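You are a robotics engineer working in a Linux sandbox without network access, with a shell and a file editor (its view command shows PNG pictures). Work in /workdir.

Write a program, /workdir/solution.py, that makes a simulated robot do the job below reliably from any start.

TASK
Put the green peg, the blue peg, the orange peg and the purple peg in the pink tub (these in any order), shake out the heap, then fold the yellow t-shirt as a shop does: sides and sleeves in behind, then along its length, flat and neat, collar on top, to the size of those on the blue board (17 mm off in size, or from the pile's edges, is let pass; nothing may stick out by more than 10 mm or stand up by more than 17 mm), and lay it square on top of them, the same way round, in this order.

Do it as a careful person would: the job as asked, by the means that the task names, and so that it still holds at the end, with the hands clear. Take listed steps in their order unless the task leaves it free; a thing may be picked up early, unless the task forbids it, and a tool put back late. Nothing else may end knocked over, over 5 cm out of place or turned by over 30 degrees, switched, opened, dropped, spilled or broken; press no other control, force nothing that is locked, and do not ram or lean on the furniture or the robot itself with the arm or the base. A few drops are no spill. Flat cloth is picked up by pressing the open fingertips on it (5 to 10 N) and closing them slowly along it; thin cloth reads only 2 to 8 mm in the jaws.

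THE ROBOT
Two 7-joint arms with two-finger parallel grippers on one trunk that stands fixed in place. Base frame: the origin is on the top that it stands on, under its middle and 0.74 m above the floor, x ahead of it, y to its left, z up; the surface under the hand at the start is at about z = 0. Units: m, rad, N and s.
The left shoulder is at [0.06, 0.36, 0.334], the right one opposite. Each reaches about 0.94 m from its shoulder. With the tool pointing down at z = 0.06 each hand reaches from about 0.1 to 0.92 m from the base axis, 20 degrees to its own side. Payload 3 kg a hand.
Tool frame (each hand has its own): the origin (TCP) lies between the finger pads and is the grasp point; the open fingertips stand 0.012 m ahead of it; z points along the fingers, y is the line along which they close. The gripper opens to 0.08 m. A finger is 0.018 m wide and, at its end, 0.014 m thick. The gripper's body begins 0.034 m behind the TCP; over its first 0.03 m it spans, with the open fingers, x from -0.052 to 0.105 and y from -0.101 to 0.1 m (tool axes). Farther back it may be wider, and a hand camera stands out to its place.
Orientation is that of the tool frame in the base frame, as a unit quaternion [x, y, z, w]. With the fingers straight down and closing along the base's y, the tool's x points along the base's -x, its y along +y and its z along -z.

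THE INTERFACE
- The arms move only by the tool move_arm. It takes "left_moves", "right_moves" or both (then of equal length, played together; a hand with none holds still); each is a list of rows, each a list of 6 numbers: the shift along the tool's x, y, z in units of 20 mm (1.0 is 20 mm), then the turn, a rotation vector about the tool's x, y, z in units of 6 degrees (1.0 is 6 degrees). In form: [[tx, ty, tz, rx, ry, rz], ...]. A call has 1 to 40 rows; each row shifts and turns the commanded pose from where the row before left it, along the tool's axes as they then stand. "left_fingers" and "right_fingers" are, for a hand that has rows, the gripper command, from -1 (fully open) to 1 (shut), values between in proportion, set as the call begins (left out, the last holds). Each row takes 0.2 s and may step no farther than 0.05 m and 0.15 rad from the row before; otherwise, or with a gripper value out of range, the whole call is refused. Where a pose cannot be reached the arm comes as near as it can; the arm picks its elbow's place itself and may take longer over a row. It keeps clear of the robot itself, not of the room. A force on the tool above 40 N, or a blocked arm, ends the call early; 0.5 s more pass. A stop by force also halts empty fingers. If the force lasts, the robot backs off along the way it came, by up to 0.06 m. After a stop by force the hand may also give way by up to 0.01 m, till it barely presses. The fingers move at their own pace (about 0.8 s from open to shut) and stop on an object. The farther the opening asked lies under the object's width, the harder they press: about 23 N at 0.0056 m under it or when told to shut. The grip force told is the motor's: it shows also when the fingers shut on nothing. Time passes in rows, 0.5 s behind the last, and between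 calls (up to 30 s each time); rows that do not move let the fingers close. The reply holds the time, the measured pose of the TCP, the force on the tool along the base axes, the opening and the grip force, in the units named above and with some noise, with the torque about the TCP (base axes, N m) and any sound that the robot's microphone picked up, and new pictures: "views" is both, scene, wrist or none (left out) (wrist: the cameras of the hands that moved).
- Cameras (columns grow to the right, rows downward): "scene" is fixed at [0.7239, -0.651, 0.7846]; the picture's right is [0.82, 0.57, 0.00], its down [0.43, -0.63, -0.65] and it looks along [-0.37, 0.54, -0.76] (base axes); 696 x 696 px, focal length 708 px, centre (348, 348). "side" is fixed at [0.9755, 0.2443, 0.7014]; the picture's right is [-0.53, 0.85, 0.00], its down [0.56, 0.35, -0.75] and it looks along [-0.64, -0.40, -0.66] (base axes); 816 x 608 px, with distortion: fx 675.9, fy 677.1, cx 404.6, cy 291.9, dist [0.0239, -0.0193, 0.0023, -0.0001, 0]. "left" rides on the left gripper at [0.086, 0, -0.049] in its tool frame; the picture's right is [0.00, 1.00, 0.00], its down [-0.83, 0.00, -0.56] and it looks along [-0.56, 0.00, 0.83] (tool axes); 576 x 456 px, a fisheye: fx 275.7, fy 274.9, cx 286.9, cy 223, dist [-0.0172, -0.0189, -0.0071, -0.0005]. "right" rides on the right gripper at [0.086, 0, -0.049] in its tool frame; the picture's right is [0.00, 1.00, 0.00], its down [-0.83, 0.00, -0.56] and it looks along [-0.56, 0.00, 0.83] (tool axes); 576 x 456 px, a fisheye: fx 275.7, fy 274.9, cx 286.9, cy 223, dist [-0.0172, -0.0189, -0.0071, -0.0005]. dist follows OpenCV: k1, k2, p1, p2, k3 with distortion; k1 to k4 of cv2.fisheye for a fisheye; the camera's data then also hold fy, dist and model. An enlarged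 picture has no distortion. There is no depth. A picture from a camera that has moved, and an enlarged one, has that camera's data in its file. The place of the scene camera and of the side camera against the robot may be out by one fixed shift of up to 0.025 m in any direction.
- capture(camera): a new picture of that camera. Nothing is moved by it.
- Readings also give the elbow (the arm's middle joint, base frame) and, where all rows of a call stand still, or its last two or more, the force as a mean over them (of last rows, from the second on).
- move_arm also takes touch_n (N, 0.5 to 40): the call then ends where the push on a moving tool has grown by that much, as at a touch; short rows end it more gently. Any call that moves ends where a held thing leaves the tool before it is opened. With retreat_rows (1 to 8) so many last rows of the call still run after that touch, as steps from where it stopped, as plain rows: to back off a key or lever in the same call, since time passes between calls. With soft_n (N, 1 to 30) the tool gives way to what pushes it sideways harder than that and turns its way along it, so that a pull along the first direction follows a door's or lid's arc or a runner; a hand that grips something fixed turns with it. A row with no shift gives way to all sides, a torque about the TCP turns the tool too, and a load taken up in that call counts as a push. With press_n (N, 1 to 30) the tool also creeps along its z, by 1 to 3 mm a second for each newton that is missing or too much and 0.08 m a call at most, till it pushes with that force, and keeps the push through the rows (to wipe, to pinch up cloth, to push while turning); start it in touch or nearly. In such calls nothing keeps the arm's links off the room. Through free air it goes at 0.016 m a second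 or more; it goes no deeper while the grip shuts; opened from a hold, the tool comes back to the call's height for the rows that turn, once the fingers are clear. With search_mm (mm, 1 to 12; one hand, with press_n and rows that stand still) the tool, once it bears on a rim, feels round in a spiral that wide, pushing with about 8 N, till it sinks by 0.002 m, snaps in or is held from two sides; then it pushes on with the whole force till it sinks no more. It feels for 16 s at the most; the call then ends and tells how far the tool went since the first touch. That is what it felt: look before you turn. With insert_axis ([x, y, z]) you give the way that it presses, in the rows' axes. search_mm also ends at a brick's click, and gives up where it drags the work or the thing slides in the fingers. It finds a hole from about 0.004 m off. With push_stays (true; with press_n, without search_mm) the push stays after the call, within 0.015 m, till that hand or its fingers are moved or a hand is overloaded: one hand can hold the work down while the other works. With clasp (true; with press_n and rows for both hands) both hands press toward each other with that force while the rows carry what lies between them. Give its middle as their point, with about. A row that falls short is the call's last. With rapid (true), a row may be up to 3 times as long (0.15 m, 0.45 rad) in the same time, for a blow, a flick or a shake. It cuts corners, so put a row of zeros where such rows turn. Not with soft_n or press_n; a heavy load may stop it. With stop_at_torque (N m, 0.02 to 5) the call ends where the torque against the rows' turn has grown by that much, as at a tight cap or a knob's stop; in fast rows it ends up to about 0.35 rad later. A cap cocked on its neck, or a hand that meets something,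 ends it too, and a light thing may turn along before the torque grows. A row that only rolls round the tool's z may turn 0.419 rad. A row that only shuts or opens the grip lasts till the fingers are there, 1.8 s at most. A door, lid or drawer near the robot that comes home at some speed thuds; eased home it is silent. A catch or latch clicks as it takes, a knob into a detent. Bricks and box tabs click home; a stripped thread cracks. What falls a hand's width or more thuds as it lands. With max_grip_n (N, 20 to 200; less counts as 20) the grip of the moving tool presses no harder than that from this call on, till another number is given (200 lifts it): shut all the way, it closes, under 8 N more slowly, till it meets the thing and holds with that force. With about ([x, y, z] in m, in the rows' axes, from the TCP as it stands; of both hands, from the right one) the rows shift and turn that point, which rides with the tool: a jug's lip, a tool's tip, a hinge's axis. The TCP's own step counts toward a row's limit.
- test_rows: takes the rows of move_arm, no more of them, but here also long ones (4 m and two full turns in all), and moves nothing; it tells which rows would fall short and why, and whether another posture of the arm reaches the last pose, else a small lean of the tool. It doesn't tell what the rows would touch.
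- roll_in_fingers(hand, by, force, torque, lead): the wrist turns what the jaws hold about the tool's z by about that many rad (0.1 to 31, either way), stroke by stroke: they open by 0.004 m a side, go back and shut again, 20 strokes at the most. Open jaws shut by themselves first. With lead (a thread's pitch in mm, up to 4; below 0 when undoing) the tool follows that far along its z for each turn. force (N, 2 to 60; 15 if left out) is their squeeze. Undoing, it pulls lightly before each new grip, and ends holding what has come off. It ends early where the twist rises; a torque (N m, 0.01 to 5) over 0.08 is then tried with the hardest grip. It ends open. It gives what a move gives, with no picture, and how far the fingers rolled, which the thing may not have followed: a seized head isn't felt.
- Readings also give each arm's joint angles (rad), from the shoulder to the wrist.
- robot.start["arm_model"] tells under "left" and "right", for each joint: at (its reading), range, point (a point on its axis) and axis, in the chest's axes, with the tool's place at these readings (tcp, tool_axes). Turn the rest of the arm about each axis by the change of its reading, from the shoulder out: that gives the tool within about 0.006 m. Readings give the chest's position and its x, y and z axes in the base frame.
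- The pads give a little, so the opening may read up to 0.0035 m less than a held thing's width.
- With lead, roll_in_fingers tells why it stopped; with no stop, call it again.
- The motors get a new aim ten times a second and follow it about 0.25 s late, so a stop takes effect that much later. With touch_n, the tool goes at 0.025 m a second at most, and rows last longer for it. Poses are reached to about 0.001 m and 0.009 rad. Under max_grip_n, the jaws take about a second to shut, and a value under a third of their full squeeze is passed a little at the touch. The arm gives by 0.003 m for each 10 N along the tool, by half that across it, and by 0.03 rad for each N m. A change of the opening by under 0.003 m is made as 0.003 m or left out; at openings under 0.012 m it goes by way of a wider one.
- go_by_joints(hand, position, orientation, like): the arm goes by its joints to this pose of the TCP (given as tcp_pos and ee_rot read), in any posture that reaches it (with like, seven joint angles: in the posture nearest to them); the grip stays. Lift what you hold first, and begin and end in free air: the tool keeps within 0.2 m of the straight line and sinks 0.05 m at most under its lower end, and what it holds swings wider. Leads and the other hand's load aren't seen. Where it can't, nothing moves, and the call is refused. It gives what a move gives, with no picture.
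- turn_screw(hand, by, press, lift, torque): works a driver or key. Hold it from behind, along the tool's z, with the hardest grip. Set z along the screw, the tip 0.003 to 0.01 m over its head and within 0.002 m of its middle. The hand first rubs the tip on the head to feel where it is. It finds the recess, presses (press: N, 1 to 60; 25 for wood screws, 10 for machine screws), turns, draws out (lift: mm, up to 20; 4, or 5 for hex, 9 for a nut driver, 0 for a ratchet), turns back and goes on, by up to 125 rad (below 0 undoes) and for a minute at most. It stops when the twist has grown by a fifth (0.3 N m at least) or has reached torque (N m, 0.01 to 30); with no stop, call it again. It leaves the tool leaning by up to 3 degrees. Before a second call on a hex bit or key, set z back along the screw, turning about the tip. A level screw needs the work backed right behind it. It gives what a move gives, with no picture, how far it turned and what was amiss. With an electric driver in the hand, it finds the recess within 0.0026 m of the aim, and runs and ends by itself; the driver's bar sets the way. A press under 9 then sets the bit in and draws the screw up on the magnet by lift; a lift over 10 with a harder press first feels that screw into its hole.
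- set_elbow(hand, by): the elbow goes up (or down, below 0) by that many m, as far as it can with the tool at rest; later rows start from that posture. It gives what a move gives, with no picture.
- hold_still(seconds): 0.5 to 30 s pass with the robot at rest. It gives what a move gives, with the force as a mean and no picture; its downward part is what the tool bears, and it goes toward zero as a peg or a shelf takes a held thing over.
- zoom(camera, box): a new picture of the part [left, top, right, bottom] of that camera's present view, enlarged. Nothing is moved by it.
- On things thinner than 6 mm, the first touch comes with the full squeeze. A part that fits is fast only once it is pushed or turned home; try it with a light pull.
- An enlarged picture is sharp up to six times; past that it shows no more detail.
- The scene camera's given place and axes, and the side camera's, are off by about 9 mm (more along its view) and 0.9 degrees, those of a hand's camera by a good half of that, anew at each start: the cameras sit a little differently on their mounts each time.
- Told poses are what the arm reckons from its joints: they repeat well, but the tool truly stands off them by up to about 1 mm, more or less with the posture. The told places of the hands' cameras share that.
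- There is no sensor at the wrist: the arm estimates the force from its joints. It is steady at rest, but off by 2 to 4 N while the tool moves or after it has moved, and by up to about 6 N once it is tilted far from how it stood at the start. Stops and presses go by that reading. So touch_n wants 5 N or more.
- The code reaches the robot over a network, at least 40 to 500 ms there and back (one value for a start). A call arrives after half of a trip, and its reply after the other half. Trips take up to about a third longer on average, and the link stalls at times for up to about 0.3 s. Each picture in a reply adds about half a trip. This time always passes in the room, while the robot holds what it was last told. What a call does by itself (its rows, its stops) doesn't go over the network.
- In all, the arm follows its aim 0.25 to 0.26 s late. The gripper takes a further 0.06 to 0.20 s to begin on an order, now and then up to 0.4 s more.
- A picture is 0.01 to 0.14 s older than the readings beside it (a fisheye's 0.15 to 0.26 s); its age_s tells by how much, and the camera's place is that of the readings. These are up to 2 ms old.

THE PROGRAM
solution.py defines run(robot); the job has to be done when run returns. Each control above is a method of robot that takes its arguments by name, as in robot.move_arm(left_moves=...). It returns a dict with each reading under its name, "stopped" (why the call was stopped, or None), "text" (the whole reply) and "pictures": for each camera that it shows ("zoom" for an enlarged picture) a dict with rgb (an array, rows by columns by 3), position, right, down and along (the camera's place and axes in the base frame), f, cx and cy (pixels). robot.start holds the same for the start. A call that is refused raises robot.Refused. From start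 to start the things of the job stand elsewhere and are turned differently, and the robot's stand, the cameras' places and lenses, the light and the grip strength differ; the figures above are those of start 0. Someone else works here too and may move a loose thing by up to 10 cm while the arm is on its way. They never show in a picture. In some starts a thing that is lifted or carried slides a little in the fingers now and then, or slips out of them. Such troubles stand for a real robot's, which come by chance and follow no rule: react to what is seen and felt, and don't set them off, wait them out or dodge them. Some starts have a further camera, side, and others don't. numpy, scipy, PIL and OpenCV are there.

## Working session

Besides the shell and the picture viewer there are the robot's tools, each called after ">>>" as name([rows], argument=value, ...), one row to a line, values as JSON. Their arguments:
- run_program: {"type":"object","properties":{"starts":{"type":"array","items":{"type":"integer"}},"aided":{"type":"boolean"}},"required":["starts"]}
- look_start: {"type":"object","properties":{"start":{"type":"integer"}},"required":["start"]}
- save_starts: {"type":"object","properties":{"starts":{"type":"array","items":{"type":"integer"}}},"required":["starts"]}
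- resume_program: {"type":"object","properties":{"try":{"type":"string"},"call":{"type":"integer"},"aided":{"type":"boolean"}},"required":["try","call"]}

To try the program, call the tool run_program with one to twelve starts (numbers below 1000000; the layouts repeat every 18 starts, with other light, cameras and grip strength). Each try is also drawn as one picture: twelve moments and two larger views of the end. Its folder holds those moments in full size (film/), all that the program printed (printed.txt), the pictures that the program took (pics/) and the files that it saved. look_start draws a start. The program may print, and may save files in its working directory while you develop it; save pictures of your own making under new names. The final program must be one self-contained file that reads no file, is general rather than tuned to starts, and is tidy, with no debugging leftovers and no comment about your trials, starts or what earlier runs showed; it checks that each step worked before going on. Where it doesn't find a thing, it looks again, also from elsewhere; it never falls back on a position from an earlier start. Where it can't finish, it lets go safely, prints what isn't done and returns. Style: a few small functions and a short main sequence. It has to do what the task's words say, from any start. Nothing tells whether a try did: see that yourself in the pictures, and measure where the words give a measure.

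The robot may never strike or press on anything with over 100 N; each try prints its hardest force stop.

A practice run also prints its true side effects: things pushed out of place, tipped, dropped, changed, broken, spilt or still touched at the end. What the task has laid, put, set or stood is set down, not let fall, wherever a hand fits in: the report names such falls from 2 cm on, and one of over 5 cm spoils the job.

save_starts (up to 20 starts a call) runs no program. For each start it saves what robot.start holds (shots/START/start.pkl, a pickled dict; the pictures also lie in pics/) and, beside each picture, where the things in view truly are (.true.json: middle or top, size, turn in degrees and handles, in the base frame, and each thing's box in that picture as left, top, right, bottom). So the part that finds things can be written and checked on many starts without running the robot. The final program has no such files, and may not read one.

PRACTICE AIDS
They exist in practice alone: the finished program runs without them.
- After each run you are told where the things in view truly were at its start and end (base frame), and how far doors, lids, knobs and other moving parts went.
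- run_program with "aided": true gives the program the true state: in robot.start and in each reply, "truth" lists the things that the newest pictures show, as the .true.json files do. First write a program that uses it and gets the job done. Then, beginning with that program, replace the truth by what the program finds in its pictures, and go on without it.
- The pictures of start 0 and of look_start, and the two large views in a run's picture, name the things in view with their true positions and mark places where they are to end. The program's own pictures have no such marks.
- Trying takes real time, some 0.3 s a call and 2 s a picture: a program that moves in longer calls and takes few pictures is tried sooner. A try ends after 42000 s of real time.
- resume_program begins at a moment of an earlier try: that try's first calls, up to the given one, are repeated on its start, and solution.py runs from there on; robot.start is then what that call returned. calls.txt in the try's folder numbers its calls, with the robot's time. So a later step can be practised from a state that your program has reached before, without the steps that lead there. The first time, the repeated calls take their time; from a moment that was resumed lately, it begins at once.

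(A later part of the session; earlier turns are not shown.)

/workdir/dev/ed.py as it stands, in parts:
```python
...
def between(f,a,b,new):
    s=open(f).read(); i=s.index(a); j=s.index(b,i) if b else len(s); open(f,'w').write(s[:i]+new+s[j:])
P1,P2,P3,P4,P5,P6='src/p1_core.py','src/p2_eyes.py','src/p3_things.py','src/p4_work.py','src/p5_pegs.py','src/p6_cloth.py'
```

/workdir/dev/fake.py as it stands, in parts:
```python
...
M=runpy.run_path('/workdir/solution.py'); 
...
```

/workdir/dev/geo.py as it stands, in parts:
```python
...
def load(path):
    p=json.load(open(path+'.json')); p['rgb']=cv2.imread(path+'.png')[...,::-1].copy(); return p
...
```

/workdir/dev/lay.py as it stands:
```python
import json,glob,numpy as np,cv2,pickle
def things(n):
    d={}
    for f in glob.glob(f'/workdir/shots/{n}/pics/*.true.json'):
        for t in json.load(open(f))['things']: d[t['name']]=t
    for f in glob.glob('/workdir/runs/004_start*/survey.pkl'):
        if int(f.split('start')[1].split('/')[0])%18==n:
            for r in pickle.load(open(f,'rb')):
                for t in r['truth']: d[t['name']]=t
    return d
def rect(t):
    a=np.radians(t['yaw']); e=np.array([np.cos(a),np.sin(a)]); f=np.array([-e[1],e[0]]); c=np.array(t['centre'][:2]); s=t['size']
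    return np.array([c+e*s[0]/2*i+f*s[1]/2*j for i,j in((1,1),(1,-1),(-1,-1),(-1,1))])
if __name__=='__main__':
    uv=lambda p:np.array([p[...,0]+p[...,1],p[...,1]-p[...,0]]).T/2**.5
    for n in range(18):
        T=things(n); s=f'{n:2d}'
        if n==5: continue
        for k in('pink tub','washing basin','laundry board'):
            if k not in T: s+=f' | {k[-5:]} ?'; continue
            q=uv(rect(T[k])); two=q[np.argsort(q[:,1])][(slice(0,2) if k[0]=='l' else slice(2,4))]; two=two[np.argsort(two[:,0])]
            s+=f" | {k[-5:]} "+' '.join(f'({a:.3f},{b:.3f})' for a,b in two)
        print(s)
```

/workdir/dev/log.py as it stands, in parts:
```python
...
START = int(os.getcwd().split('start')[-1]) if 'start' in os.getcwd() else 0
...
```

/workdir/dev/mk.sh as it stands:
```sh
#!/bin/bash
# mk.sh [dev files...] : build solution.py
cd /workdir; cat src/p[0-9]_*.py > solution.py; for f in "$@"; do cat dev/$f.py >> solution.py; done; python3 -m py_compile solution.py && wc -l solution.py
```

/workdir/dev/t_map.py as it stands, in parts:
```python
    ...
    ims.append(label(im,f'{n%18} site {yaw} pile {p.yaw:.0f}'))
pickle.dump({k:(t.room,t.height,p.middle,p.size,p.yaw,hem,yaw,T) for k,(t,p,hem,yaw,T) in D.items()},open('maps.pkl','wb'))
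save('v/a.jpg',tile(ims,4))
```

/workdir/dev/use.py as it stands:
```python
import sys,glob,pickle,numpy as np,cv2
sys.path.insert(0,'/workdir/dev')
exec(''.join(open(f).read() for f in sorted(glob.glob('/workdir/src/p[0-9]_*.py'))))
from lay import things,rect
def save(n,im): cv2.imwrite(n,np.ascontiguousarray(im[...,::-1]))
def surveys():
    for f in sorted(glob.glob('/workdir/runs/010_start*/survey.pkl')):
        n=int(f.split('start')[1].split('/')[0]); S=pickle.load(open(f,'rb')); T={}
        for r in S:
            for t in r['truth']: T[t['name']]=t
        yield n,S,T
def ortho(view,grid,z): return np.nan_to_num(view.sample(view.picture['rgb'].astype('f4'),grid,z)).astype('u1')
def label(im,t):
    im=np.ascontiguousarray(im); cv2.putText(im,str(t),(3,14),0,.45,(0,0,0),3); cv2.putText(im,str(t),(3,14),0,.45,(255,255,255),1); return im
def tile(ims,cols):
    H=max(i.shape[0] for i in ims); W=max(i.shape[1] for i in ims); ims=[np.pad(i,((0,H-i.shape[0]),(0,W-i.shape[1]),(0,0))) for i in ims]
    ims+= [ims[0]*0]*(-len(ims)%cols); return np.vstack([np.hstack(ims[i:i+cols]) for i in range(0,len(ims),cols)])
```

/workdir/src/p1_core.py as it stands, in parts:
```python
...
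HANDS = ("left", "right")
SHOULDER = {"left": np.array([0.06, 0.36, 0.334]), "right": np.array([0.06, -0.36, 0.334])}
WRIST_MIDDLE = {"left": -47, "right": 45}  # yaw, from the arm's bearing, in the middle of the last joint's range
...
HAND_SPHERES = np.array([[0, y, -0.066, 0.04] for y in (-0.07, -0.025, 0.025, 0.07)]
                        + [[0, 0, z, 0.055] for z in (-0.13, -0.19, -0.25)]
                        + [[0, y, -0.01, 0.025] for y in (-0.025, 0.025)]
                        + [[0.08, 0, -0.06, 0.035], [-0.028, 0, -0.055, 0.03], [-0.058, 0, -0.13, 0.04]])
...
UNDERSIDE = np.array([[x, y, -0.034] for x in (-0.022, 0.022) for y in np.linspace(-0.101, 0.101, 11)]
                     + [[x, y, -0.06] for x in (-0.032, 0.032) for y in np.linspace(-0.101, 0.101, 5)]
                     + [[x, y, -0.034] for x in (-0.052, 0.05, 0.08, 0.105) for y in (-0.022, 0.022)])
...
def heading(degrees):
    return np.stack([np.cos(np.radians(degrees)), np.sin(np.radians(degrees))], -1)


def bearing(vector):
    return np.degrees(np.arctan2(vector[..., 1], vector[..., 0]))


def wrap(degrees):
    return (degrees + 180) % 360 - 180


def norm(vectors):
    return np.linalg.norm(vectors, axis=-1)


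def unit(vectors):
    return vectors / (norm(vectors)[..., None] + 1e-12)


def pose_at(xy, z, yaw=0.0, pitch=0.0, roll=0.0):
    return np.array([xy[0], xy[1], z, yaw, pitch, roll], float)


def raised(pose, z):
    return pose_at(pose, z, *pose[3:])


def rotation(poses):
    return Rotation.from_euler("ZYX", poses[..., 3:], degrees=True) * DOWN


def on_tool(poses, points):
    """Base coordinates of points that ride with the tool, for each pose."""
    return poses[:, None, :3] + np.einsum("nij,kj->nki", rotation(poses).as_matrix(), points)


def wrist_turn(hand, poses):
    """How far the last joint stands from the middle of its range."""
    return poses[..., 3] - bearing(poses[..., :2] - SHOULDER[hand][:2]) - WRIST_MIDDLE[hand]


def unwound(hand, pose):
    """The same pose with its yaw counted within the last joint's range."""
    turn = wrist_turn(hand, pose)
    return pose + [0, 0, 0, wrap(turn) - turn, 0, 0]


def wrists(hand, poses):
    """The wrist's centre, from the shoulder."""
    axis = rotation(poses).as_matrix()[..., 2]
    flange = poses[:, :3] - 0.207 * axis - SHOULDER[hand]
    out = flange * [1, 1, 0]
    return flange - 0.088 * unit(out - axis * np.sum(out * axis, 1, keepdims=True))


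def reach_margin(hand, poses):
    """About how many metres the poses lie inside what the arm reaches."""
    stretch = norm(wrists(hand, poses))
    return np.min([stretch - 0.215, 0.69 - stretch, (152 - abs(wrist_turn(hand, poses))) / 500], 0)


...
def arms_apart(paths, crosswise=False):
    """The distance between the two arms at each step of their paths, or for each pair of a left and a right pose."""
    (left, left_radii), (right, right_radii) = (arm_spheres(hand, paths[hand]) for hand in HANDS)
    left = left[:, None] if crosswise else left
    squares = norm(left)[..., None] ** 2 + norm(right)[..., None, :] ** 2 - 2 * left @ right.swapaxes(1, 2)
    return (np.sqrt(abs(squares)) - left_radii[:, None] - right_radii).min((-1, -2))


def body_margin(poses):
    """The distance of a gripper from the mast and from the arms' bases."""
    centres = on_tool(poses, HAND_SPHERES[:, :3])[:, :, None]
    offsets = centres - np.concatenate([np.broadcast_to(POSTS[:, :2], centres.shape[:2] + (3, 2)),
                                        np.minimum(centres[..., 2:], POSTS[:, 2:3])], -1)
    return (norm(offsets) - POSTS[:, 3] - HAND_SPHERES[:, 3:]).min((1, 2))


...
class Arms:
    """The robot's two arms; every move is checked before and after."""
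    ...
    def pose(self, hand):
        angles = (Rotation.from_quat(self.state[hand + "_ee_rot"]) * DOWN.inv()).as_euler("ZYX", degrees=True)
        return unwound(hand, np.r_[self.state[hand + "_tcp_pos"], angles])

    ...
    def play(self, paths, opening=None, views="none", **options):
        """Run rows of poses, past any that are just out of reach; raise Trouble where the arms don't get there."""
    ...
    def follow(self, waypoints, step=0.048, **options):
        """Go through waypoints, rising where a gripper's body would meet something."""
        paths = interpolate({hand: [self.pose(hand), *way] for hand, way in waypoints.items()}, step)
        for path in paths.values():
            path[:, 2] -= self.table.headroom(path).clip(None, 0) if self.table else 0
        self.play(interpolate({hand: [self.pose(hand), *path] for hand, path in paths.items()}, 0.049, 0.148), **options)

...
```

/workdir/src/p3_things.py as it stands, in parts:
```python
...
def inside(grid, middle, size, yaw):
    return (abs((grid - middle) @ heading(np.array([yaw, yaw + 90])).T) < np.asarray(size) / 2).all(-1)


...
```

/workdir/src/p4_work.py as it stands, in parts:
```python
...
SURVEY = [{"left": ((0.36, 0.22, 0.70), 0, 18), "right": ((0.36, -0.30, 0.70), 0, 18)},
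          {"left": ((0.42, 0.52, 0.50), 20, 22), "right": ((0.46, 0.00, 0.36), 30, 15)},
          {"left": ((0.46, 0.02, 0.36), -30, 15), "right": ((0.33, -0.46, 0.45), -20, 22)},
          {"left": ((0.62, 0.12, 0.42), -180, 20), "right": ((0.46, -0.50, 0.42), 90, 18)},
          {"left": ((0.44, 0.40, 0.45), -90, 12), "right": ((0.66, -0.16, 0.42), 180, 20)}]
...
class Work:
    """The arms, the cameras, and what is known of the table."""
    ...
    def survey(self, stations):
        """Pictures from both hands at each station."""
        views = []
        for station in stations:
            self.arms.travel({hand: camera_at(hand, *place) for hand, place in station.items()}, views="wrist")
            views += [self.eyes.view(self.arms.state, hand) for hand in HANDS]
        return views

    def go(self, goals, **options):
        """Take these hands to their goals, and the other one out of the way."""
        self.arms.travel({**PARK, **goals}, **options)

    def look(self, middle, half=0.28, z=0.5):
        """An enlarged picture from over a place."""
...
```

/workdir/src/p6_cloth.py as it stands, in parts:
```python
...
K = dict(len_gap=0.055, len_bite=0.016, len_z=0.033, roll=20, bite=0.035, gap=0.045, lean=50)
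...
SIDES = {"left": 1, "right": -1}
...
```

View /workdir/dev/v/a.jpg

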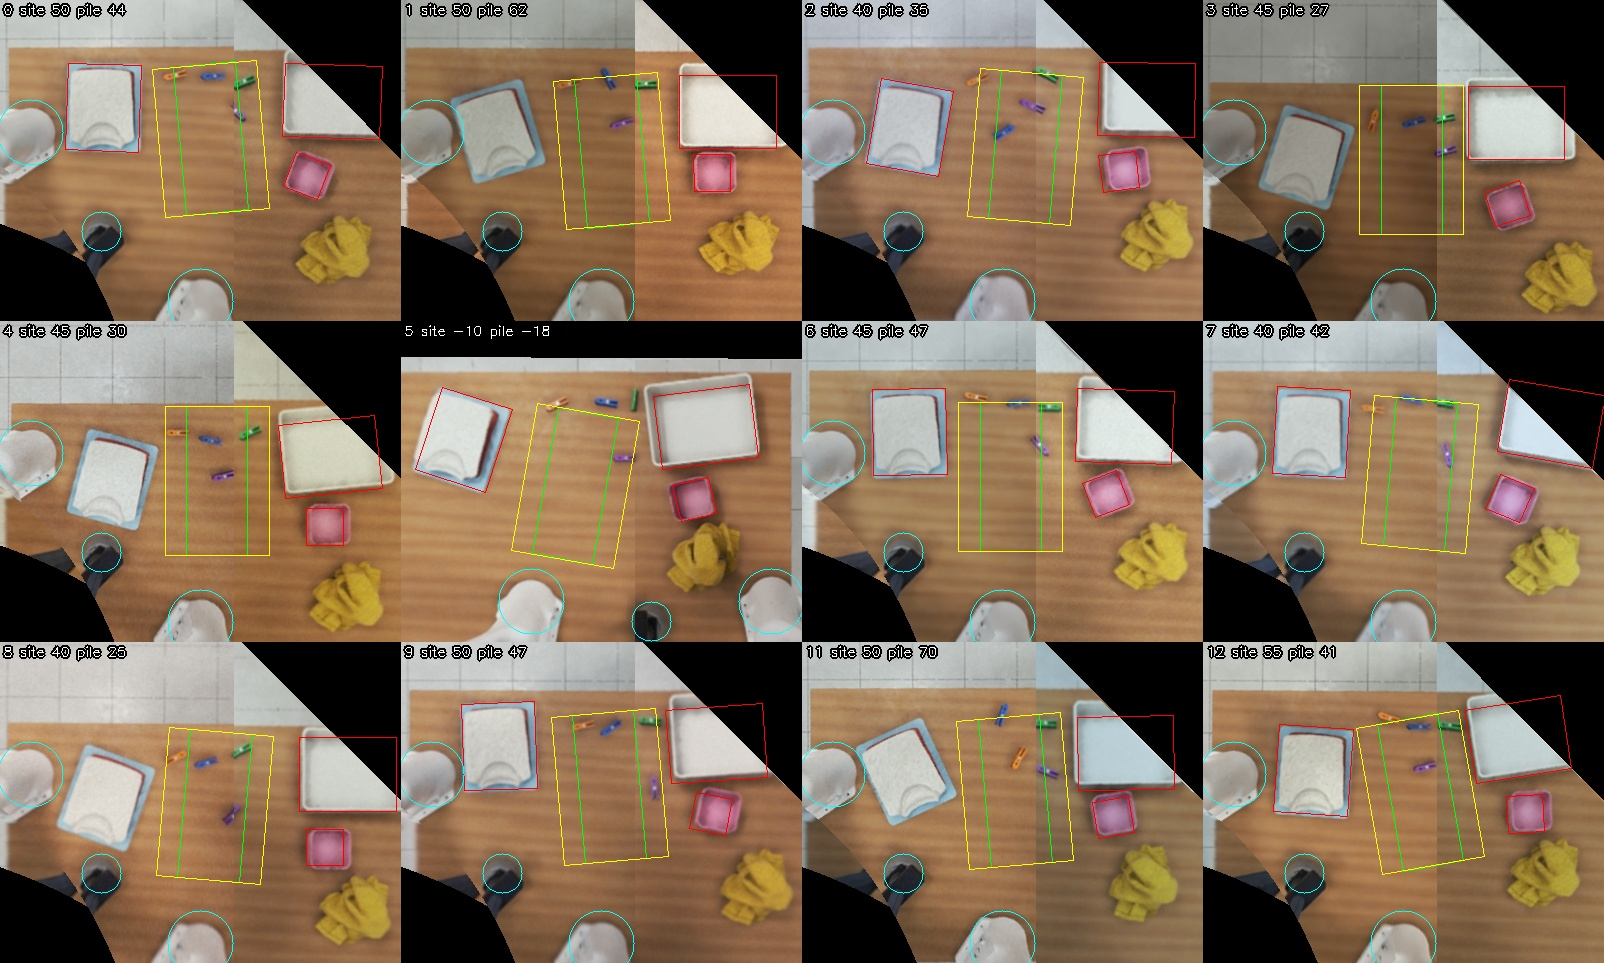

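```bash
cd /workdir/dev; cat fk7.py | head -40; cat > t_lay.py <<'E'
from use import *
import use
D=pickle.load(open('maps.pkl','rb'))
def orient(base,maxlean,twist):
    # all orientations: closing line base+90, twisted, leaning by m toward d
    O=[];C=[]
    for flip in (0,180):
      for tw in range(-twist,twist+1,15):
        for m in range(0,maxlean+1,10):
            for d in (range(0,360,20) if m else [0]):
                R=Rotation.from_rotvec(m*np.r_[heading(base+d+90),0],degrees=True)*Rotation.from_euler('Z',base+90+flip+tw,degrees=True)
                O.append(R.as_euler('ZYX',degrees=True)); C.append((flip,tw,m,d))
    return np.array(O),np.array(C)
maxlean,twist=int(sys.argv[1]),int(sys.argv[2])
for k,(room,height,mid,size,yaw,hem,ax,T) in D.items():
    O,C=orient(yaw,maxlean,twist); out=[]
    for s in np.arange(0,0.15,0.02):
        c=mid-s*heading(yaw+90) if k!=5 else mid+s*1.3*unit(np.array([-.1,-.14])); worst=1; info=[]
        for a,z in ((-0.105,0.27),(0,0.17),(0.10,0.085)):
            P={};M={};I={}
            for h,side in SIDES.items():
                p=np.c_[np.tile(np.r_[c+a*heading(yaw)+side*0.077*heading(yaw+90),z],(len(O),1)),O]
                p[:,3]+=wrap(wrist_turn(h,p))-wrist_turn(h,p)
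                pts=on_tool(p,UNDERSIDE); head=(pts[...,2]-0.075*inside(pts[...,:2],c,size+0.02,yaw)-0.008).min(1)
                m=np.min([reach_margin(h,p),body_margin(p)+0.02,head],0).clip(None,0.01)
                i=np.argsort(-m+1e-5*(C[:,2]+abs(C[:,1])))[:(250 if h=='left' else 500)]; P[h],M[h],I[h]=p[i],m[i],i
            sc=np.minimum(np.minimum(M['left'][:,None],M['right'][None]),arms_apart(P,True)-0.028)
            ef=(C[I['left'],2]+abs(C[I['left'],1]))[:,None]+(C[I['right'],2]+abs(C[I['right'],1]))[None]
            i,j=np.unravel_index(np.argmax(sc-1e-5*ef),sc.shape); worst=min(worst,sc[i,j]); info.append((C[I['left'][i]].tolist(),C[I['right'][j]].tolist()))
        out.append('%.3f'%worst)
        if worst>0.004: break
    print(k,'s=%.2f'%s,' '.join(out),str(info).replace(' ',''))
E
time python3 t_lay.py 40 15; python3 t_lay.py 60 30
```

```text
s=open('/workdir/solution.py').read()+'''
_pl=Bot.play
def pl(s,paths,fingers=None,tag='',**kw):
    r=_pl(s,paths,fingers,tag,**kw); t=[t for t in r['truth'] if t['name']=='yellow t-shirt'][0]
    f=lambda *q:[[*UV(*p),0] for p in q]
    if tag=='put': t['own_corners']=[[*(UV(0.2,-0.39)-dirv(8)*0.15),0],[*(UV(0.2,-0.39)+dirv(8)*0.15),0]]
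    if tag=='lay': t['own_corners']=f((0.45,-0.17),(0.45,-0.49),(0.13,-0.55),(0.13,-0.11)); t['neck']=[*UV(0,-0.33),0]
    return r
Bot.play=pl
'''
open('/tmp/sol_fk.py','w').write(s)
f=open('/workdir/dev/fake.py').read().replace('/workdir/solution.py','/tmp/sol_fk.py').replace("M['run'](Robot())","r=Robot(); [t for t in r.start['truth'] if t['name']=='yellow t-shirt'][0]['own_corners']=[[0.358, -0.211, 0.008], [0.564, 0.03, 0.002]]; M['run'](r)")
exec(f)
0 s=0.04 -0.003 0.000 0.010 [([180,15,40,200],[0,0,40,280]),([180,0,40,340],[0,-15,30,240]),([180,0,40,40],[0,0,0,0])]
1 s=0.08 -0.025 -0.015 -0.001 -0.001 0.008 [([180,0,10,160],[0,0,30,260]),([180,0,40,200],[0,0,40,260]),([180,0,40,340],[0,-15,40,260])]
2 s=0.02 -0.001 0.005 [([180,15,30,200],[0,0,40,260]),([180,15,40,320],[0,-15,40,240]),([180,0,30,0],[0,0,20,240])]
3 s=0.04 -0.012 -0.003 0.005 [([180,0,10,240],[0,0,40,280]),([180,15,40,320],[0,-15,40,240]),([180,0,40,0],[0,0,20,220])]
4 s=0.02 0.003 0.005 [([180,-15,10,280],[0,0,40,280]),([180,-15,40,220],[0,15,40,300]),([180,0,40,0],[0,0,20,220])]
5 s=0.10 -0.118 -0.092 -0.067 -0.041 -0.016 0.009 [([180,0,0,0],[0,0,40,280]),([180,0,0,0],[0,0,40,300]),([180,0,0,0],[0,0,40,260])]
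6 s=0.00 0.005 [([180,15,40,200],[0,0,40,300]),([180,15,40,320],[0,-15,40,240]),([180,0,30,0],[0,0,20,240])]
7 s=0.02 0.001 0.009 [([180,15,40,200],[0,0,40,300]),([180,0,40,340],[0,-15,30,240]),([180,0,30,0],[0,0,20,240])]
8 s=0.02 -0.012 0.005 [([180,15,30,180],[0,0,30,320]),([180,15,40,320],[0,-15,40,240]),([180,0,40,0],[0,0,20,220])]
9 s=0.04 -0.005 -0.003 0.006 [([180,15,40,200],[0,0,40,300]),([180,0,40,340],[0,0,40,240]),([180,0,30,0],[0,0,20,240])]
11 s=0.10 -0.028 -0.019 -0.006 -0.001 0.002 0.010 [([180,0,0,0],[0,0,40,260]),([180,0,40,180],[0,0,20,280]),([180,0,40,340],[0,-15,40,260])]
12 s=0.02 -0.001 0.005 [([180,0,20,200],[0,0,40,260]),([180,15,40,320],[0,-15,40,240]),([180,0,40,0],[0,0,20,220])]
0 s=0.00 0.009 [([180,30,40,220],[0,0,60,300]),([180,0,60,0],[0,0,20,300]),([180,0,30,0],[0,0,20,220])]
1 s=0.00 0.006 [([180,0,20,180],[0,0,30,300]),([0,-30,60,200],[0,0,40,280]),([0,30,60,340],[0,0,40,260])]
2 s=0.00 0.010 [([0,-30,60,180],[0,0,20,260]),([180,0,50,340],[0,-15,30,240]),([180,0,40,20],[0,0,10,200])]
3 s=0.00 0.009 [([180,0,20,200],[0,0,40,300]),([0,30,50,320],[0,15,60,240]),([180,0,50,0],[0,0,20,260])]
4 s=0.00 0.010 [([180,15,20,180],[0,0,30,320]),([180,15,60,340],[0,0,30,240]),([180,0,50,0],[0,0,20,300])]
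5 s=0.10 -0.111 -0.086 -0.060 -0.035 -0.010 0.010 [([180,0,0,0],[0,0,40,300]),([180,0,0,0],[0,0,40,300]),([180,0,0,0],[0,0,50,280])]
6 s=0.00 0.010 [([180,15,30,220],[0,0,60,300]),([180,0,50,340],[0,-15,30,220]),([180,0,30,0],[0,0,20,240])]
7 s=0.00 0.010 [([180,30,30,220],[0,0,60,320]),([180,0,60,0],[0,0,20,200]),([180,0,30,0],[0,0,20,240])]
8 s=0.00 0.010 [([180,0,30,180],[0,0,40,340]),([0,30,60,340],[0,0,50,220]),([180,0,50,20],[0,0,0,0])]
9 s=0.00 0.008 [([0,-30,50,220],[0,0,60,300]),([180,0,60,0],[0,0,20,240]),([180,0,30,0],[0,0,20,240])]
11 s=0.02 0.002 0.010 [([180,0,10,160],[0,0,30,260]),([180,0,50,200],[0,15,30,300]),([0,30,60,340],[0,0,50,260])]
12 s=0.00 0.010 [([180,0,20,220],[0,0,50,260]),([180,0,60,340],[0,0,40,220]),([180,0,50,20],[0,0,0,0])]
real	1m15.290s
user	0m53.800s
sys	0m21.487s
```

```bash
cd /workdir; cat > dev/x3.py <<'E'
VARIANTS = {162: dict(n=7, turn=0), 164: dict(n=10, turn=0), 165: dict(n=14, turn=0),
            167: dict(n=10, turn=0), 173: dict(n=12, turn=-20), 171: dict(n=20, turn=0)}
class Flat:
    def headroom(s, poses): return np.ones(len(poses))
def MAIN(robot):
    work = Work(robot); arms = work.arms; arms.table = Flat(); DEV['shots'] = False
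    work.survey(SURVEY[:1]); C0 = {0: (0.266, 0.258), 2: (0.23, 0.206), 3: (0.172, 0.154), 5: (0.545, 0.562), 11: (0.218, 0.205), 9: (0.263, 0.276)}[START % 18]
    def show(tag, c):
        work.look(c, 0.2, 0.42); T = {t['name']: t for t in arms.state['truth']}
        print(tag, [(T[k]['centre'][:2], T[k]['yaw']) for k in ('laundry board', 'folded red t-shirt', 'folded white t-shirt') if k in T])
        return T.get('laundry board') or T['folded red t-shirt']
    b = show('start', np.array(C0)); c = np.array(b['centre'][:2]); yaw = b['yaw'] - 90
    hand = 'left' if c[1] > 0.45 else 'right'; v = heading(yaw + 90); u = heading(yaw)
    p = unwound(hand, pose_at(c - 0.11 * v, 0.021, yaw + 90)); move = np.r_[-0.07 * v, 0, K['turn'], 0, 0]
    work.go({hand: raised(p, 0.12)}, opening=0.08)
    arms.follow({hand: [raised(p, 0.04), raised(p, 0.025), raised(p, 0.022), raised(p, 0.022), raised(p, 0.022)]}); f0 = arms.state[hand + '_force'][2]; F = []
    for i in range(12):
        arms.play({hand: np.tile(arms.pose(hand) - [0, 0, 0.001, 0, 0, 0], (3, 1))}); f = arms.state[hand + '_force'][2] - f0; F.append((arms.state[hand + '_tcp_pos'][2], round(f, 1)))
        if f > K['n'] - 1.5: break
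    print('pressed', F)
    q = arms.pose(hand); arms.follow({hand: [q + move]}, step=0.007); print('dragged', arms.state[hand + '_tcp_pos'], arms.state[hand + '_force'], 'want', (q + move)[:2].round(3), (q[:2] + move[:2] + 0.11 * heading(yaw + 90 + K['turn'])).round(3))
    arms.follow({hand: [raised(arms.pose(hand), 0.13)]})
    show('pulled', c + move[:2])
E
dev/mk.sh log x3
```

```text
1106 solution.py
```

>>> run_program(starts=[162,164,165,167,171,173], aided=true)

```text
start 162: the program ran to its end; ended at 28 s after 12 calls; force stops 0; side effects: none; picture: runs/015_start162/film.png
truly, at the start (base frame, m): green peg middle [0.622, 0.008, 0.009], turned 157.0 degrees; tub top [0.553, -0.319, 0.004], turned 114.0 degrees; blue peg middle [0.556, 0.096, 0.009], turned 135.0 degrees; orange peg middle [0.479, 0.177, 0.009], turned 149.0 degrees; purple peg middle [0.545, -0.037, 0.009], turned -84.0 degrees; yellow t-shirt middle [0.464, -0.528, 0.032], its own corners (two of the hem, then the upper outer ends) [[0.522, -0.473, 0.001], [0.471, -0.526, 0.001], [0.362, -0.484, 0.001], [0.555, -0.551, 0.001]], the middle of its top edge [0.385, -0.565, 0.005], 21% lying open; pink tub middle [0.553, -0.319, 0.028], turned 114.0 degrees
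truly, at the end (base frame, m): green peg middle [0.622, 0.008, 0.009], turned 157.0 degrees; tub top [0.553, -0.319, 0.004], turned 114.0 degrees; blue peg middle [0.556, 0.096, 0.009], turned 135.0 degrees; orange peg middle [0.479, 0.177, 0.009], turned 149.0 degrees; purple peg middle [0.545, -0.037, 0.009], turned -84.0 degrees; yellow t-shirt middle [0.464, -0.528, 0.032], its own corners (two of the hem, then the upper outer ends) [[0.522, -0.473, 0.001], [0.471, -0.526, 0.001], [0.362, -0.484, 0.001], [0.555, -0.551, 0.001]], the middle of its top edge [0.385, -0.565, 0.005], 21% lying open; folded white t-shirt middle [0.265, 0.254, 0.039], turned 135.0 degrees; folded red t-shirt middle [0.268, 0.253, 0.018], turned 132.0 degrees; laundry board middle [0.269, 0.254, 0.004], turned 134.0 degrees; pink tub middle [0.553, -0.319, 0.028], turned 114.0 degrees
start [([0.266, 0.258], 133.0), ([0.264, 0.258], 132.0), ([0.262, 0.258], 135.0)]
pressed [(0.0211, 0.4), (0.0205, 1.7), (0.0205, 5.7)]
dragged [0.3891, 0.1266, 0.0197] [-1.1, 1.6, -0.1] want [0.39  0.126] [0.315 0.207]
pulled [([0.269, 0.254], 134.0), ([0.268, 0.253], 132.0), ([0.265, 0.254], 135.0)]
calls 12 real 109

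start 164: the program ran to its end; ended at 26 s after 12 calls; force stops 0; side effects: none; picture: runs/015_start164/film.png
truly, at the start (base frame, m): green peg middle [0.625, 0.03, 0.009], turned 109.0 degrees; tub top [0.584, -0.331, 0.004], turned 142.0 degrees; blue peg middle [0.423, -0.004, 0.009], turned -14.0 degrees; orange peg middle [0.475, 0.162, 0.009], turned 157.0 degrees; purple peg middle [0.534, -0.005, 0.009], turned 109.0 degrees; yellow t-shirt middle [0.521, -0.531, 0.032], its own corners (two of the hem, then the upper outer ends) [[0.567, -0.466, 0.001], [0.527, -0.528, 0.001], [0.412, -0.508, 0.001], [0.615, -0.536, 0.001]], the middle of its top edge [0.45, -0.583, 0.005], 20% lying open; pink tub middle [0.584, -0.331, 0.028], turned 142.0 degrees; washing basin middle [0.795, -0.237, 0.03], turned 134.0 degrees
truly, at the end (base frame, m): green peg middle [0.625, 0.03, 0.009], turned 109.0 degrees; tub top [0.584, -0.331, 0.004], turned 142.0 degrees; blue peg middle [0.423, -0.004, 0.009], turned -14.0 degrees; orange peg middle [0.475, 0.162, 0.009], turned 157.0 degrees; purple peg middle [0.534, -0.005, 0.009], turned 109.0 degrees; yellow t-shirt middle [0.521, -0.531, 0.032], its own corners (two of the hem, then the upper outer ends) [[0.567, -0.466, 0.001], [0.527, -0.528, 0.001], [0.412, -0.508, 0.001], [0.615, -0.536, 0.001]], the middle of its top edge [0.45, -0.583, 0.005], 20% lying open; folded white t-shirt middle [0.231, 0.205, 0.039], turned 126.0 degrees; folded red t-shirt middle [0.231, 0.208, 0.018], turned 123.0 degrees; laundry board middle [0.235, 0.204, 0.004], turned 125.0 degrees
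start [([0.234, 0.206], 125.0), ([0.23, 0.209], 123.0), ([0.23, 0.206], 126.0)]
pressed [(0.0212, 0.2), (0.0201, 0.7), (0.02, 9.1)]
dragged [0.338, 0.0588, 0.0185] [0.5, 0.8, 0.3] want [0.338 0.059] [0.275 0.149]
pulled [([0.235, 0.204], 125.0), ([0.231, 0.208], 123.0), ([0.231, 0.205], 126.0)]
calls 12 real 113

start 165: the program ran to its end; ended at 31 s after 14 calls; force stops 0; side effects: none; picture: runs/015_start165/film.png
truly, at the start (base frame, m): green peg middle [0.543, -0.052, 0.009], turned 146.0 degrees; tub top [0.489, -0.373, 0.004], turned 153.0 degrees; blue peg middle [0.47, 0.006, 0.009], turned 152.0 degrees; orange peg middle [0.388, 0.094, 0.009], turned 28.0 degrees; purple peg middle [0.477, -0.124, 0.009], turned 151.0 degrees; yellow t-shirt middle [0.453, -0.627, 0.032], its own corners (two of the hem, then the upper outer ends) [[0.504, -0.566, 0.001], [0.46, -0.625, 0.001], [0.347, -0.595, 0.001], [0.546, -0.64, 0.001]], the middle of its top edge [0.378, -0.672, 0.005], 21% lying open; washing basin middle [0.679, -0.221, 0.03], turned 135.0 degrees; pink tub middle [0.489, -0.373, 0.028], turned 153.0 degrees
truly, at the end (base frame, m): green peg middle [0.543, -0.052, 0.009], turned 146.0 degrees; tub top [0.489, -0.373, 0.004], turned 153.0 degrees; blue peg middle [0.47, 0.006, 0.009], turned 152.0 degrees; orange peg middle [0.388, 0.094, 0.009], turned 28.0 degrees; purple peg middle [0.477, -0.124, 0.009], turned 151.0 degrees; yellow t-shirt middle [0.453, -0.627, 0.032], its own corners (two of the hem, then the upper outer ends) [[0.504, -0.566, 0.001], [0.46, -0.625, 0.001], [0.347, -0.595, 0.001], [0.546, -0.64, 0.001]], the middle of its top edge [0.378, -0.672, 0.005], 21% lying open; folded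 white t-shirt middle [0.174, 0.14, 0.039], turned 120.0 degrees; folded red t-shirt middle [0.177, 0.14, 0.018], turned 117.0 degrees; laundry board middle [0.178, 0.14, 0.004], turned 118.0 degrees
start [([0.172, 0.154], 118.0), ([0.172, 0.154], 116.0), ([0.168, 0.155], 119.0)]
pressed [(0.0213, 0.2), (0.0202, 1.2), (0.0201, 1.7), (0.0202, 10.2), (0.0201, 13.2)]
dragged [0.2571, -0.0045, 0.0171] [-1.2, 0.0, 0.0] want [ 0.257 -0.005] [0.206 0.092]
pulled [([0.178, 0.14], 118.0), ([0.177, 0.14], 117.0), ([0.174, 0.14], 120.0)]
calls 14 real 126

start 167: the program ran to its end; ended at 30 s after 14 calls; force stops 0; side effects: none; picture: runs/015_start167/film.png
truly, at the start (base frame, m): green peg middle [0.662, 0.051, 0.009], turned -7.0 degrees; tub top [0.366, -0.13, 0.004], turned 103.0 degrees; blue peg middle [0.653, 0.136, 0.009], turned 80.0 degrees; orange peg middle [0.647, 0.281, 0.009], turned 115.0 degrees; purple peg middle [0.489, 0.083, 0.009], turned 91.0 degrees; yellow t-shirt middle [0.194, -0.167, 0.032], its own corners (two of the hem, then the upper outer ends) [[0.274, -0.163, 0.001], [0.201, -0.17, 0.001], [0.144, -0.068, 0.001], [0.25, -0.244, 0.001]], the middle of its top edge [0.11, -0.145, 0.005], 21% lying open; washing basin middle [0.584, -0.163, 0.03], turned 97.0 degrees; pink tub middle [0.366, -0.13, 0.028], turned 103.0 degrees; folded white t-shirt middle [0.543, 0.566, 0.039], turned 73.0 degrees; folded red t-shirt middle [0.545, 0.562, 0.018], turned 71.0 degrees; laundry board middle [0.545, 0.562, 0.004], turned 72.0 degrees
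truly, at the end (base frame, m): green peg middle [0.662, 0.051, 0.009], turned -7.0 degrees; tub top [0.366, -0.13, 0.004], turned 103.0 degrees; blue peg middle [0.653, 0.136, 0.009], turned 80.0 degrees; orange peg middle [0.647, 0.281, 0.009], turned 115.0 degrees; purple peg middle [0.489, 0.083, 0.009], turned 91.0 degrees; yellow t-shirt middle [0.194, -0.167, 0.032], its own corners (two of the hem, then the upper outer ends) [[0.274, -0.163, 0.001], [0.201, -0.17, 0.001], [0.144, -0.068, 0.001], [0.25, -0.244, 0.001]], the middle of its top edge [0.11, -0.145, 0.005], 21% lying open; folded white t-shirt middle [0.539, 0.553, 0.039], turned 74.0 degrees; folded red t-shirt middle [0.54, 0.549, 0.018], turned 71.0 degrees; laundry board middle [0.541, 0.549, 0.004], turned 73.0 degrees
start [([0.545, 0.562], 72.0), ([0.545, 0.562], 71.0), ([0.543, 0.566], 73.0)]
pressed [(0.0207, 0.2), (0.0199, 1.0), (0.0198, 3.5), (0.0198, 1.4), (0.0198, 8.6)]
dragged [0.4889, 0.3912, 0.0164] [-0.6, 0.4, -0.1] want [0.489 0.391] [0.523 0.495]
pulled [([0.541, 0.549], 73.0), ([0.54, 0.549], 71.0), ([0.539, 0.553], 74.0)]
calls 14 real 117

start 171: the program ran to its end; ended at 31 s after 17 calls; force stops 1, the hardest at 40 N; side effects: ts board is still touched; picture: runs/015_start171/film.png
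truly, at the start (base frame, m): green peg middle [0.625, 0.013, 0.009], turned 131.0 degrees; tub top [0.568, -0.315, 0.004], turned 124.0 degrees; blue peg middle [0.534, 0.085, 0.009], turned 171.0 degrees; orange peg middle [0.48, 0.149, 0.009], turned 146.0 degrees; purple peg middle [0.496, -0.135, 0.009], turned 49.0 degrees; yellow t-shirt middle [0.499, -0.551, 0.032], its own corners (two of the hem, then the upper outer ends) [[0.536, -0.481, 0.001], [0.505, -0.548, 0.001], [0.388, -0.543, 0.001], [0.593, -0.544, 0.001]], the middle of its top edge [0.436, -0.612, 0.005], 21% lying open; pink tub middle [0.568, -0.315, 0.028], turned 124.0 degrees
truly, at the end (base frame, m): green peg middle [0.625, 0.013, 0.009], turned 131.0 degrees; tub top [0.568, -0.315, 0.004], turned 124.0 degrees; blue peg middle [0.534, 0.085, 0.009], turned 171.0 degrees; orange peg middle [0.48, 0.149, 0.009], turned 146.0 degrees; purple peg middle [0.496, -0.135, 0.009], turned 49.0 degrees; yellow t-shirt middle [0.499, -0.551, 0.032], its own corners (two of the hem, then the upper outer ends) [[0.536, -0.481, 0.001], [0.505, -0.548, 0.001], [0.388, -0.543, 0.001], [0.593, -0.544, 0.001]], the middle of its top edge [0.436, -0.612, 0.005], 21% lying open; folded red t-shirt middle [0.262, 0.272, 0.018], turned 136.0 degrees; laundry board middle [0.262, 0.276, 0.004], turned 137.0 degrees; folded white t-shirt middle [0.258, 0.275, 0.039], turned 138.0 degrees
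start [([0.263, 0.276], 137.0), ([0.262, 0.273], 136.0), ([0.259, 0.276], 139.0)]
STOP 17 Trouble('a move was stopped: stopped in row 3 (right hand): the force on the tool passed its limit at 40 N (the readings are from after the stop); the commanded pose is now the measured one') ['play']
calls 17 real 142

start 173: the program ran to its end; ended at 36 s after 16 calls; force stops 0; side effects: none; picture: runs/015_start173/film.png
truly, at the start (base frame, m): green peg middle [0.618, 0.0, 0.009], turned 135.0 degrees; tub top [0.564, -0.328, 0.004], turned 144.0 degrees; blue peg middle [0.539, 0.123, 0.009], turned 24.0 degrees; orange peg middle [0.481, -0.003, 0.009], turned -164.0 degrees; purple peg middle [0.523, -0.102, 0.009], turned 113.0 degrees; yellow t-shirt middle [0.49, -0.533, 0.032], its own corners (two of the hem, then the upper outer ends) [[0.514, -0.458, 0.001], [0.495, -0.528, 0.001], [0.38, -0.545, 0.001], [0.581, -0.509, 0.001]], the middle of its top edge [0.439, -0.604, 0.005], 21% lying open; pink tub middle [0.564, -0.328, 0.028], turned 144.0 degrees; washing basin middle [0.726, -0.218, 0.03], turned 136.0 degrees
truly, at the end (base frame, m): green peg middle [0.618, 0.0, 0.009], turned 135.0 degrees; tub top [0.564, -0.328, 0.004], turned 144.0 degrees; blue peg middle [0.539, 0.123, 0.009], turned 24.0 degrees; orange peg middle [0.481, -0.003, 0.009], turned -164.0 degrees; purple peg middle [0.523, -0.102, 0.009], turned 113.0 degrees; yellow t-shirt middle [0.49, -0.533, 0.032], its own corners (two of the hem, then the upper outer ends) [[0.514, -0.458, 0.001], [0.495, -0.528, 0.001], [0.38, -0.545, 0.001], [0.581, -0.509, 0.001]], the middle of its top edge [0.439, -0.604, 0.005], 21% lying open; folded white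 t-shirt middle [0.251, 0.175, 0.039], turned 170.0 degrees; folded red t-shirt middle [0.253, 0.18, 0.018], turned 167.0 degrees; laundry board middle [0.255, 0.178, 0.004], turned 168.0 degrees
start [([0.218, 0.205], 160.0), ([0.216, 0.206], 158.0), ([0.214, 0.203], 161.0)]
pressed [(0.0214, 0.0), (0.0203, 0.4), (0.0198, 1.9), (0.0198, 4.9), (0.0196, 6.6), (0.0198, 3.2), (0.0198, 16.9)]
dragged [0.3855, 0.1452, 0.0192] [-6.8, 0.1, 11.5] want [0.388 0.144] [0.304 0.215]
pulled [([0.255, 0.178], 168.0), ([0.253, 0.18], 167.0), ([0.251, 0.175], 170.0)]
calls 16 real 135
```

```bash
cd /workdir
python3 - <<'E'
import pickle,numpy as np
s=pickle.load(open('shots/0/start.pkl','rb'))
m=s['arm_model']; print(m.keys())
for h in('left','right'):
    print(h, {k:v for k,v in m[h].items() if k!='joints'} if isinstance(m[h],dict) else '')
    for j in (m[h]['joints'] if 'joints' in m[h] else []): print(j)
E
grep -h "meet\|as far as" runs/01[12]_*/log.txt runs/007*/printed.txt 2>/dev/null | cut -c1-420 | sort | uniq | head -20
```

```text
dict_keys(['left', 'right'])
left {'at': [0.48799, 0.23928, 0.08762, 1.91218, -0.02496, 0.991, 0.58783], 'range': [[-2.86234, 2.86234], [-1.72788, 1.72788], [-2.86234, 2.86234], [0.10472, 3.03687], [-2.86234, 2.86234], [-0.57596, 3.12414], [-3.64774, 2.07694]], 'point': [[0.06, 0.36, 0.0], [0.06, 0.36, 0.0], [0.1262, 0.3249, 0.307], [0.1933, 0.2811, 0.2875], [0.4996, 0.0799, 0.1462], [0.4996, 0.0799, 0.1462], [0.5729, 0.0311, 0.0393]], 'axis': [[0.0, 0.0, -1.0], [0.4689, 0.8833, 0.0], [-0.2094, 0.1111, -0.9715], [0.5422, 0.84, -0.0207], [-0.6967, 0.4632, 0.5477], [0.5537, 0.8327, 0.0001], [-0.0002, 0.0001, 1.0]], 'slides': [False, False, False, False, False, False, False], 'tcp': [0.5729, 0.0311, -0.0607], 'tool_axes': [[-1.0, -0.001, -0.0002],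 [-0.001, 1.0, -0.0001], [0.0002, -0.0001, -1.0]]}
right {'at': [-0.03142, -0.65642, 0.06824, 2.77839, 0.048, 1.01892, -0.00279], 'range': [[-2.86234, 2.86234], [-1.72788, 1.72788], [-2.86234, 2.86234], [0.10472, 3.03687], [-2.86234, 2.86234], [-0.57596, 3.12414], [-3.64774, 2.07694]], 'point': [[0.06, -0.36, 0.0], [0.06, -0.36, 0.0], [-0.1328, -0.354, 0.2504], [-0.0674, -0.3504, 0.3006], [0.3028, -0.3474, 0.1695], [0.3028, -0.3474, 0.1695], [0.3908, -0.3477, 0.0625]], 'axis': [[0.0, 0.0, 1.0], [0.0314, 0.9995, 0.0], [-0.61, 0.0191, 0.7922], [-0.0228, 0.9989, -0.0416], [0.8516, -0.0025, -0.5241], [0.0024, 1.0, -0.0008], [0.0002, -0.0008, -1.0]], 'slides': [False, False, False, False, False, False, False], 'tcp': [0.3909, -0.3478, -0.0375], 'tool_axes': [[-1.0, -0.0004, -0.0002], [-0.0004, 1.0, -0.0008], [0.0002, -0.0008, -1.0]]}
       ['left hand out of reach, approached as far as the arm can: row 17 (row 17: the arm would meet the other arm; short by 0.025 m and 0.017 rad)']
       ['left hand would fall short: row 2 (row 2: the arm would meet the other arm; short by 0.011 m and 0.017 rad; another posture of the arm reaches the last pose)', 'right hand would fall short: row 3 (row 3: the arm would meet the other arm; short by 0.256 m and 0.157 rad; another posture of the arm reaches the last pose)']
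       ['left hand would fall short: row 2 (row 2: the arm would meet the other arm; short by 0.031 m and 0.052 rad; another posture of the arm reaches the last pose)']
th-30 [([150, 131], ['left hand out of reach, approached as far as the arm can: row 13 (row 13: joint 1 at its e']), ([1, 2], '')]
th210 [([191, 158], ['left hand out of reach, approached as far as the arm can: row 11 (row 11: the arm would me']), ([252, 251], ['left hand out of reach, approached as far as the arm can: row 2 (row 2: the arm would meet'])]
th210 [([209, 180], ['left hand out of reach, approached as far as the arm can: row 16 (row 16: the arm would me']), ([2, 2], '')]
th225 [([183, 165], ['left hand out of reach, approached as far as the arm can: row 21 (row 21: the arm would me']), ([1, 1], '')]
th225 [([236, 190], ['left hand out of reach, approached as far as the arm can: row 10 (row 10: the arm would me']), ([2, 2], '')]
u0.0 y225 p-15 [([109, 127], ['right hand out of reach, approached as far as the arm can: row 27 (row 27: the arm would m'])]
u0.03 y135 p0 [([118, 136], ['right hand out of reach, approached as far as the arm can: row 15 (row 15: joint 2, 4 at i'])]
u0.03 y45 p0 [([109, 134], ['right hand out of reach, approached as far as the arm can: row 6 (row 6: joint 2, 4 at its'])]
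w0.11 p-20 [([1, 1], ''), ([54, 48], ['left hand out of reach, approached as far as the arm can: row 7 (row 7: joint 1, 2 at its '])]
w0.13 p-15 [([2, 2], ''), ([57, 47], ['left hand out of reach, approached as far as the arm can: row 7 (row 7: joint 1, 2 at its '])]
w0.13 p-25 [([1, 0], ''), ([185, 142], ['left hand out of reach, approached as far as the arm can: row 5 (row 5: the arm would meet'])]
w0.13 p0 [([5, 2], []), ([22, 24], ['left hand out of reach, approached as far as the arm can: row 8 (row 8: the arm would meet'])]
w0.16 p0 [([1, 1], ''), ([2, 21], ['right hand out of reach, approached as far as the arm can: row 8 (row 8: the arm would mee'])]
w0.16 p10 [([102, 107], ['right hand out of reach, approached as far as the arm can: row 16 (row 16: the arm would m']), ([113, 79], ['left hand out of reach, approached as far as the arm can: row 7 (row 7: the arm would meet'])]
```

```bash
cd /workdir; cp -r src dev/src_v4; cat dev/ed.py; cat > /tmp/e.py <<'E'
from ed import *
between(P1, "def wrists(hand, poses):", "def arms_apart(", '''def arm_joints(hand, poses):
    """With the elbow up: the wrist's centre and the elbow, from the shoulder, and the last two joints' angles."""
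    frames = rotation(poses).as_matrix()
    axis = frames[..., 2]
    flange = poses[:, :3] - 0.207 * axis - SHOULDER[hand]
    forearm = unit(flange * [1, 1, 0]) - [0, 0, 0.6]
    for _ in range(3):
        offset = unit(forearm - axis * np.sum(forearm * axis, 1, keepdims=True))
        wrist = flange - 0.088 * offset
        along = np.clip((norm(wrist) ** 2 - 0.0476) / (2 * norm(wrist)), -0.32, 0.32)[:, None]
        up = unit([0, 0, 1] - unit(wrist) * unit(wrist)[:, 2:])
        elbow = unit(wrist) * along + up * np.sqrt(0.3266 ** 2 - along ** 2)
        forearm = unit(wrist - elbow)
        forearm = unit(forearm + 0.215 * np.cross(np.cross(up, unit(wrist)), forearm))
    turn = -bearing(-np.einsum("ni,nij->nj", offset, frames)[:, :2] * [1, -1]) - WRIST_MIDDLE[hand]
    turn = wrist_turn(hand, poses) + wrap(turn - wrist_turn(hand, poses))
    return wrist, elbow, np.degrees(np.arccos(np.sum(forearm * axis, 1))), turn


def reach_margin(hand, poses):
    """About how many metres the poses lie inside what the arm reaches."""
    wrist, _, bend, turn = arm_joints(hand, poses)
    return np.min([norm(wrist) - 0.215, 0.7 - norm(wrist), (bend - 12) / 500, (155 - abs(turn)) / 500], 0)


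def arm_spheres(hand, poses):
    """Centres and radii of spheres round the hand and the forearm."""
    wrist, elbow = arm_joints(hand, poses)[:2]
    forearm = SHOULDER[hand] + wrist[:, None] + np.linspace(0, 1, 5)[:, None] * (elbow - wrist)[:, None]
    return (np.concatenate([on_tool(poses, HAND_SPHERES[:, :3]), forearm], 1),
            np.concatenate([HAND_SPHERES[:, 3], [0.075] * 5]))


''')
E
PYTHONPATH=dev python3 /tmp/e.py; cd dev; cat > t_arm.py <<'E'
from use import *
for n,S,T in surveys():
    if n not in (108,111): continue
    for r in S:
        a=Arms(type('R',(),{'start':r}))
        for h in HANDS:
            p=a.pose(h)[None]; w,e,b,t=arm_joints(h,p); q=r[h+'_joint angles']
            print(h,p[0].round(2),'elbow err',np.round(e[0]+SHOULDER[h]-r[h+'_elbow'],3),'bend %.0f/%.0f'%(b[0],np.degrees(q[5])),'turn %.0f (%.0f) q7 %.0f'%(t[0],wrist_turn(h,p)[0],np.degrees(q[6])+45))
E
python3 t_arm.py
```

```text
import os; os.chdir('/workdir')
def sub(f,a,b,c=1):
    s=open(f).read(); assert a in s,(f,a); open(f,'w').write(s.replace(a,b,c))
def between(f,a,b,new):
    s=open(f).read(); i=s.index(a); j=s.index(b,i) if b else len(s); open(f,'w').write(s[:i]+new+s[j:])
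P1,P2,P3,P4,P5,P6='src/p1_core.py','src/p2_eyes.py','src/p3_things.py','src/p4_work.py','src/p5_pegs.py','src/p6_cloth.py'
left [ 0.43  0.22  0.63 -0.12 17.95 -0.02] elbow err [-0.    -0.002 -0.   ] bend 124/124 turn 67 (68) q7 65
right [ 0.43 -0.3   0.63 -0.26 17.83 -0.16] elbow err [ 0.001 -0.009  0.001] bend 124/125 turn -54 (-55) q7 52
left [ 5.6000e-01  1.2000e-01  3.4000e-01 -1.7964e+02  2.0150e+01  6.0000e-02] elbow err [-0.002 -0.004  0.   ] bend 39/39 turn -95 (-107) q7 -96
right [ 0.46 -0.43  0.35 90.11 17.9   0.18] elbow err [0.001 0.027 0.   ] bend 63/64 turn 39 (55) q7 -35
left [  0.44   0.33   0.38 -90.17  11.78  -0.1 ] elbow err [-0.005 -0.023  0.001] bend 72/73 turn -29 (-38) q7 -27
right [ 6.0000e-01 -1.6000e-01  3.4000e-01  1.8008e+02  2.0040e+01 -2.2000e-01] elbow err [-0.002  0.004 -0.   ] bend 38/39 turn 106 (115) q7 -105
left [ 0.48  0.54  0.42 19.87 22.08  0.24] elbow err [ 0.002 -0.006  0.   ] bend 99/99 turn 44 (43) q7 43
right [ 0.52  0.04  0.29 29.89 15.16 -0.23] elbow err [ 0.002 -0.002  0.001] bend 80/80 turn -54 (-56) q7 54
left [ 5.200e-01 -2.000e-02  2.900e-01 -2.988e+01  1.519e+01  3.500e-01] elbow err [-0.012 -0.015  0.001] bend 79/79 turn 55 (56) q7 56
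right [  0.39  -0.48   0.37 -19.99  22.06   0.33] elbow err [0.021 0.068 0.008] bend 91/92 turn -45 (-45) q7 55
left [ 0.43  0.22  0.63 -0.02 18.06 -0.12] elbow err [-0.003 -0.008 -0.001] bend 124/124 turn 67 (68) q7 67
right [ 0.43 -0.3   0.63 -0.04 18.06 -0.24] elbow err [ 0.    -0.012  0.   ] bend 125/125 turn -54 (-54) q7 51
left [ 5.6000e-01  1.2000e-01  3.4000e-01 -1.7982e+02  1.9920e+01 -3.2000e-01] elbow err [-0.006 -0.012  0.   ] bend 40/41 turn -95 (-107) q7 -95
right [ 4.600e-01 -4.300e-01  3.500e-01  8.959e+01  1.798e+01  2.000e-02] elbow err [0.001 0.019 0.   ] bend 63/64 turn 38 (55) q7 -36
left [  0.44   0.33   0.38 -90.21  11.85   0.3 ] elbow err [-0.011 -0.045  0.003] bend 72/74 turn -28 (-38) q7 -24
right [ 5.9000e-01 -1.6000e-01  3.5000e-01  1.8046e+02  2.0280e+01 -3.0000e-02] elbow err [-0.001  0.003 -0.   ] bend 38/38 turn 106 (115) q7 -105
left [4.800e-01 5.400e-01 4.200e-01 1.994e+01 2.200e+01 1.000e-02] elbow err [ 0.003 -0.009  0.   ] bend 99/99 turn 44 (44) q7 44
right [ 0.52  0.04  0.29 30.01 15.25  0.4 ] elbow err [-0. -0.  0.] bend 81/81 turn -54 (-56) q7 54
left [ 5.200e-01 -1.000e-02  2.900e-01 -2.993e+01  1.532e+01 -5.000e-02] elbow err [-0.003 -0.004 -0.   ] bend 79/79 turn 55 (56) q7 54
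right [  0.39  -0.48   0.37 -20.08  21.76  -0.11] elbow err [0.018 0.062 0.006] bend 91/92 turn -45 (-45) q7 54
```

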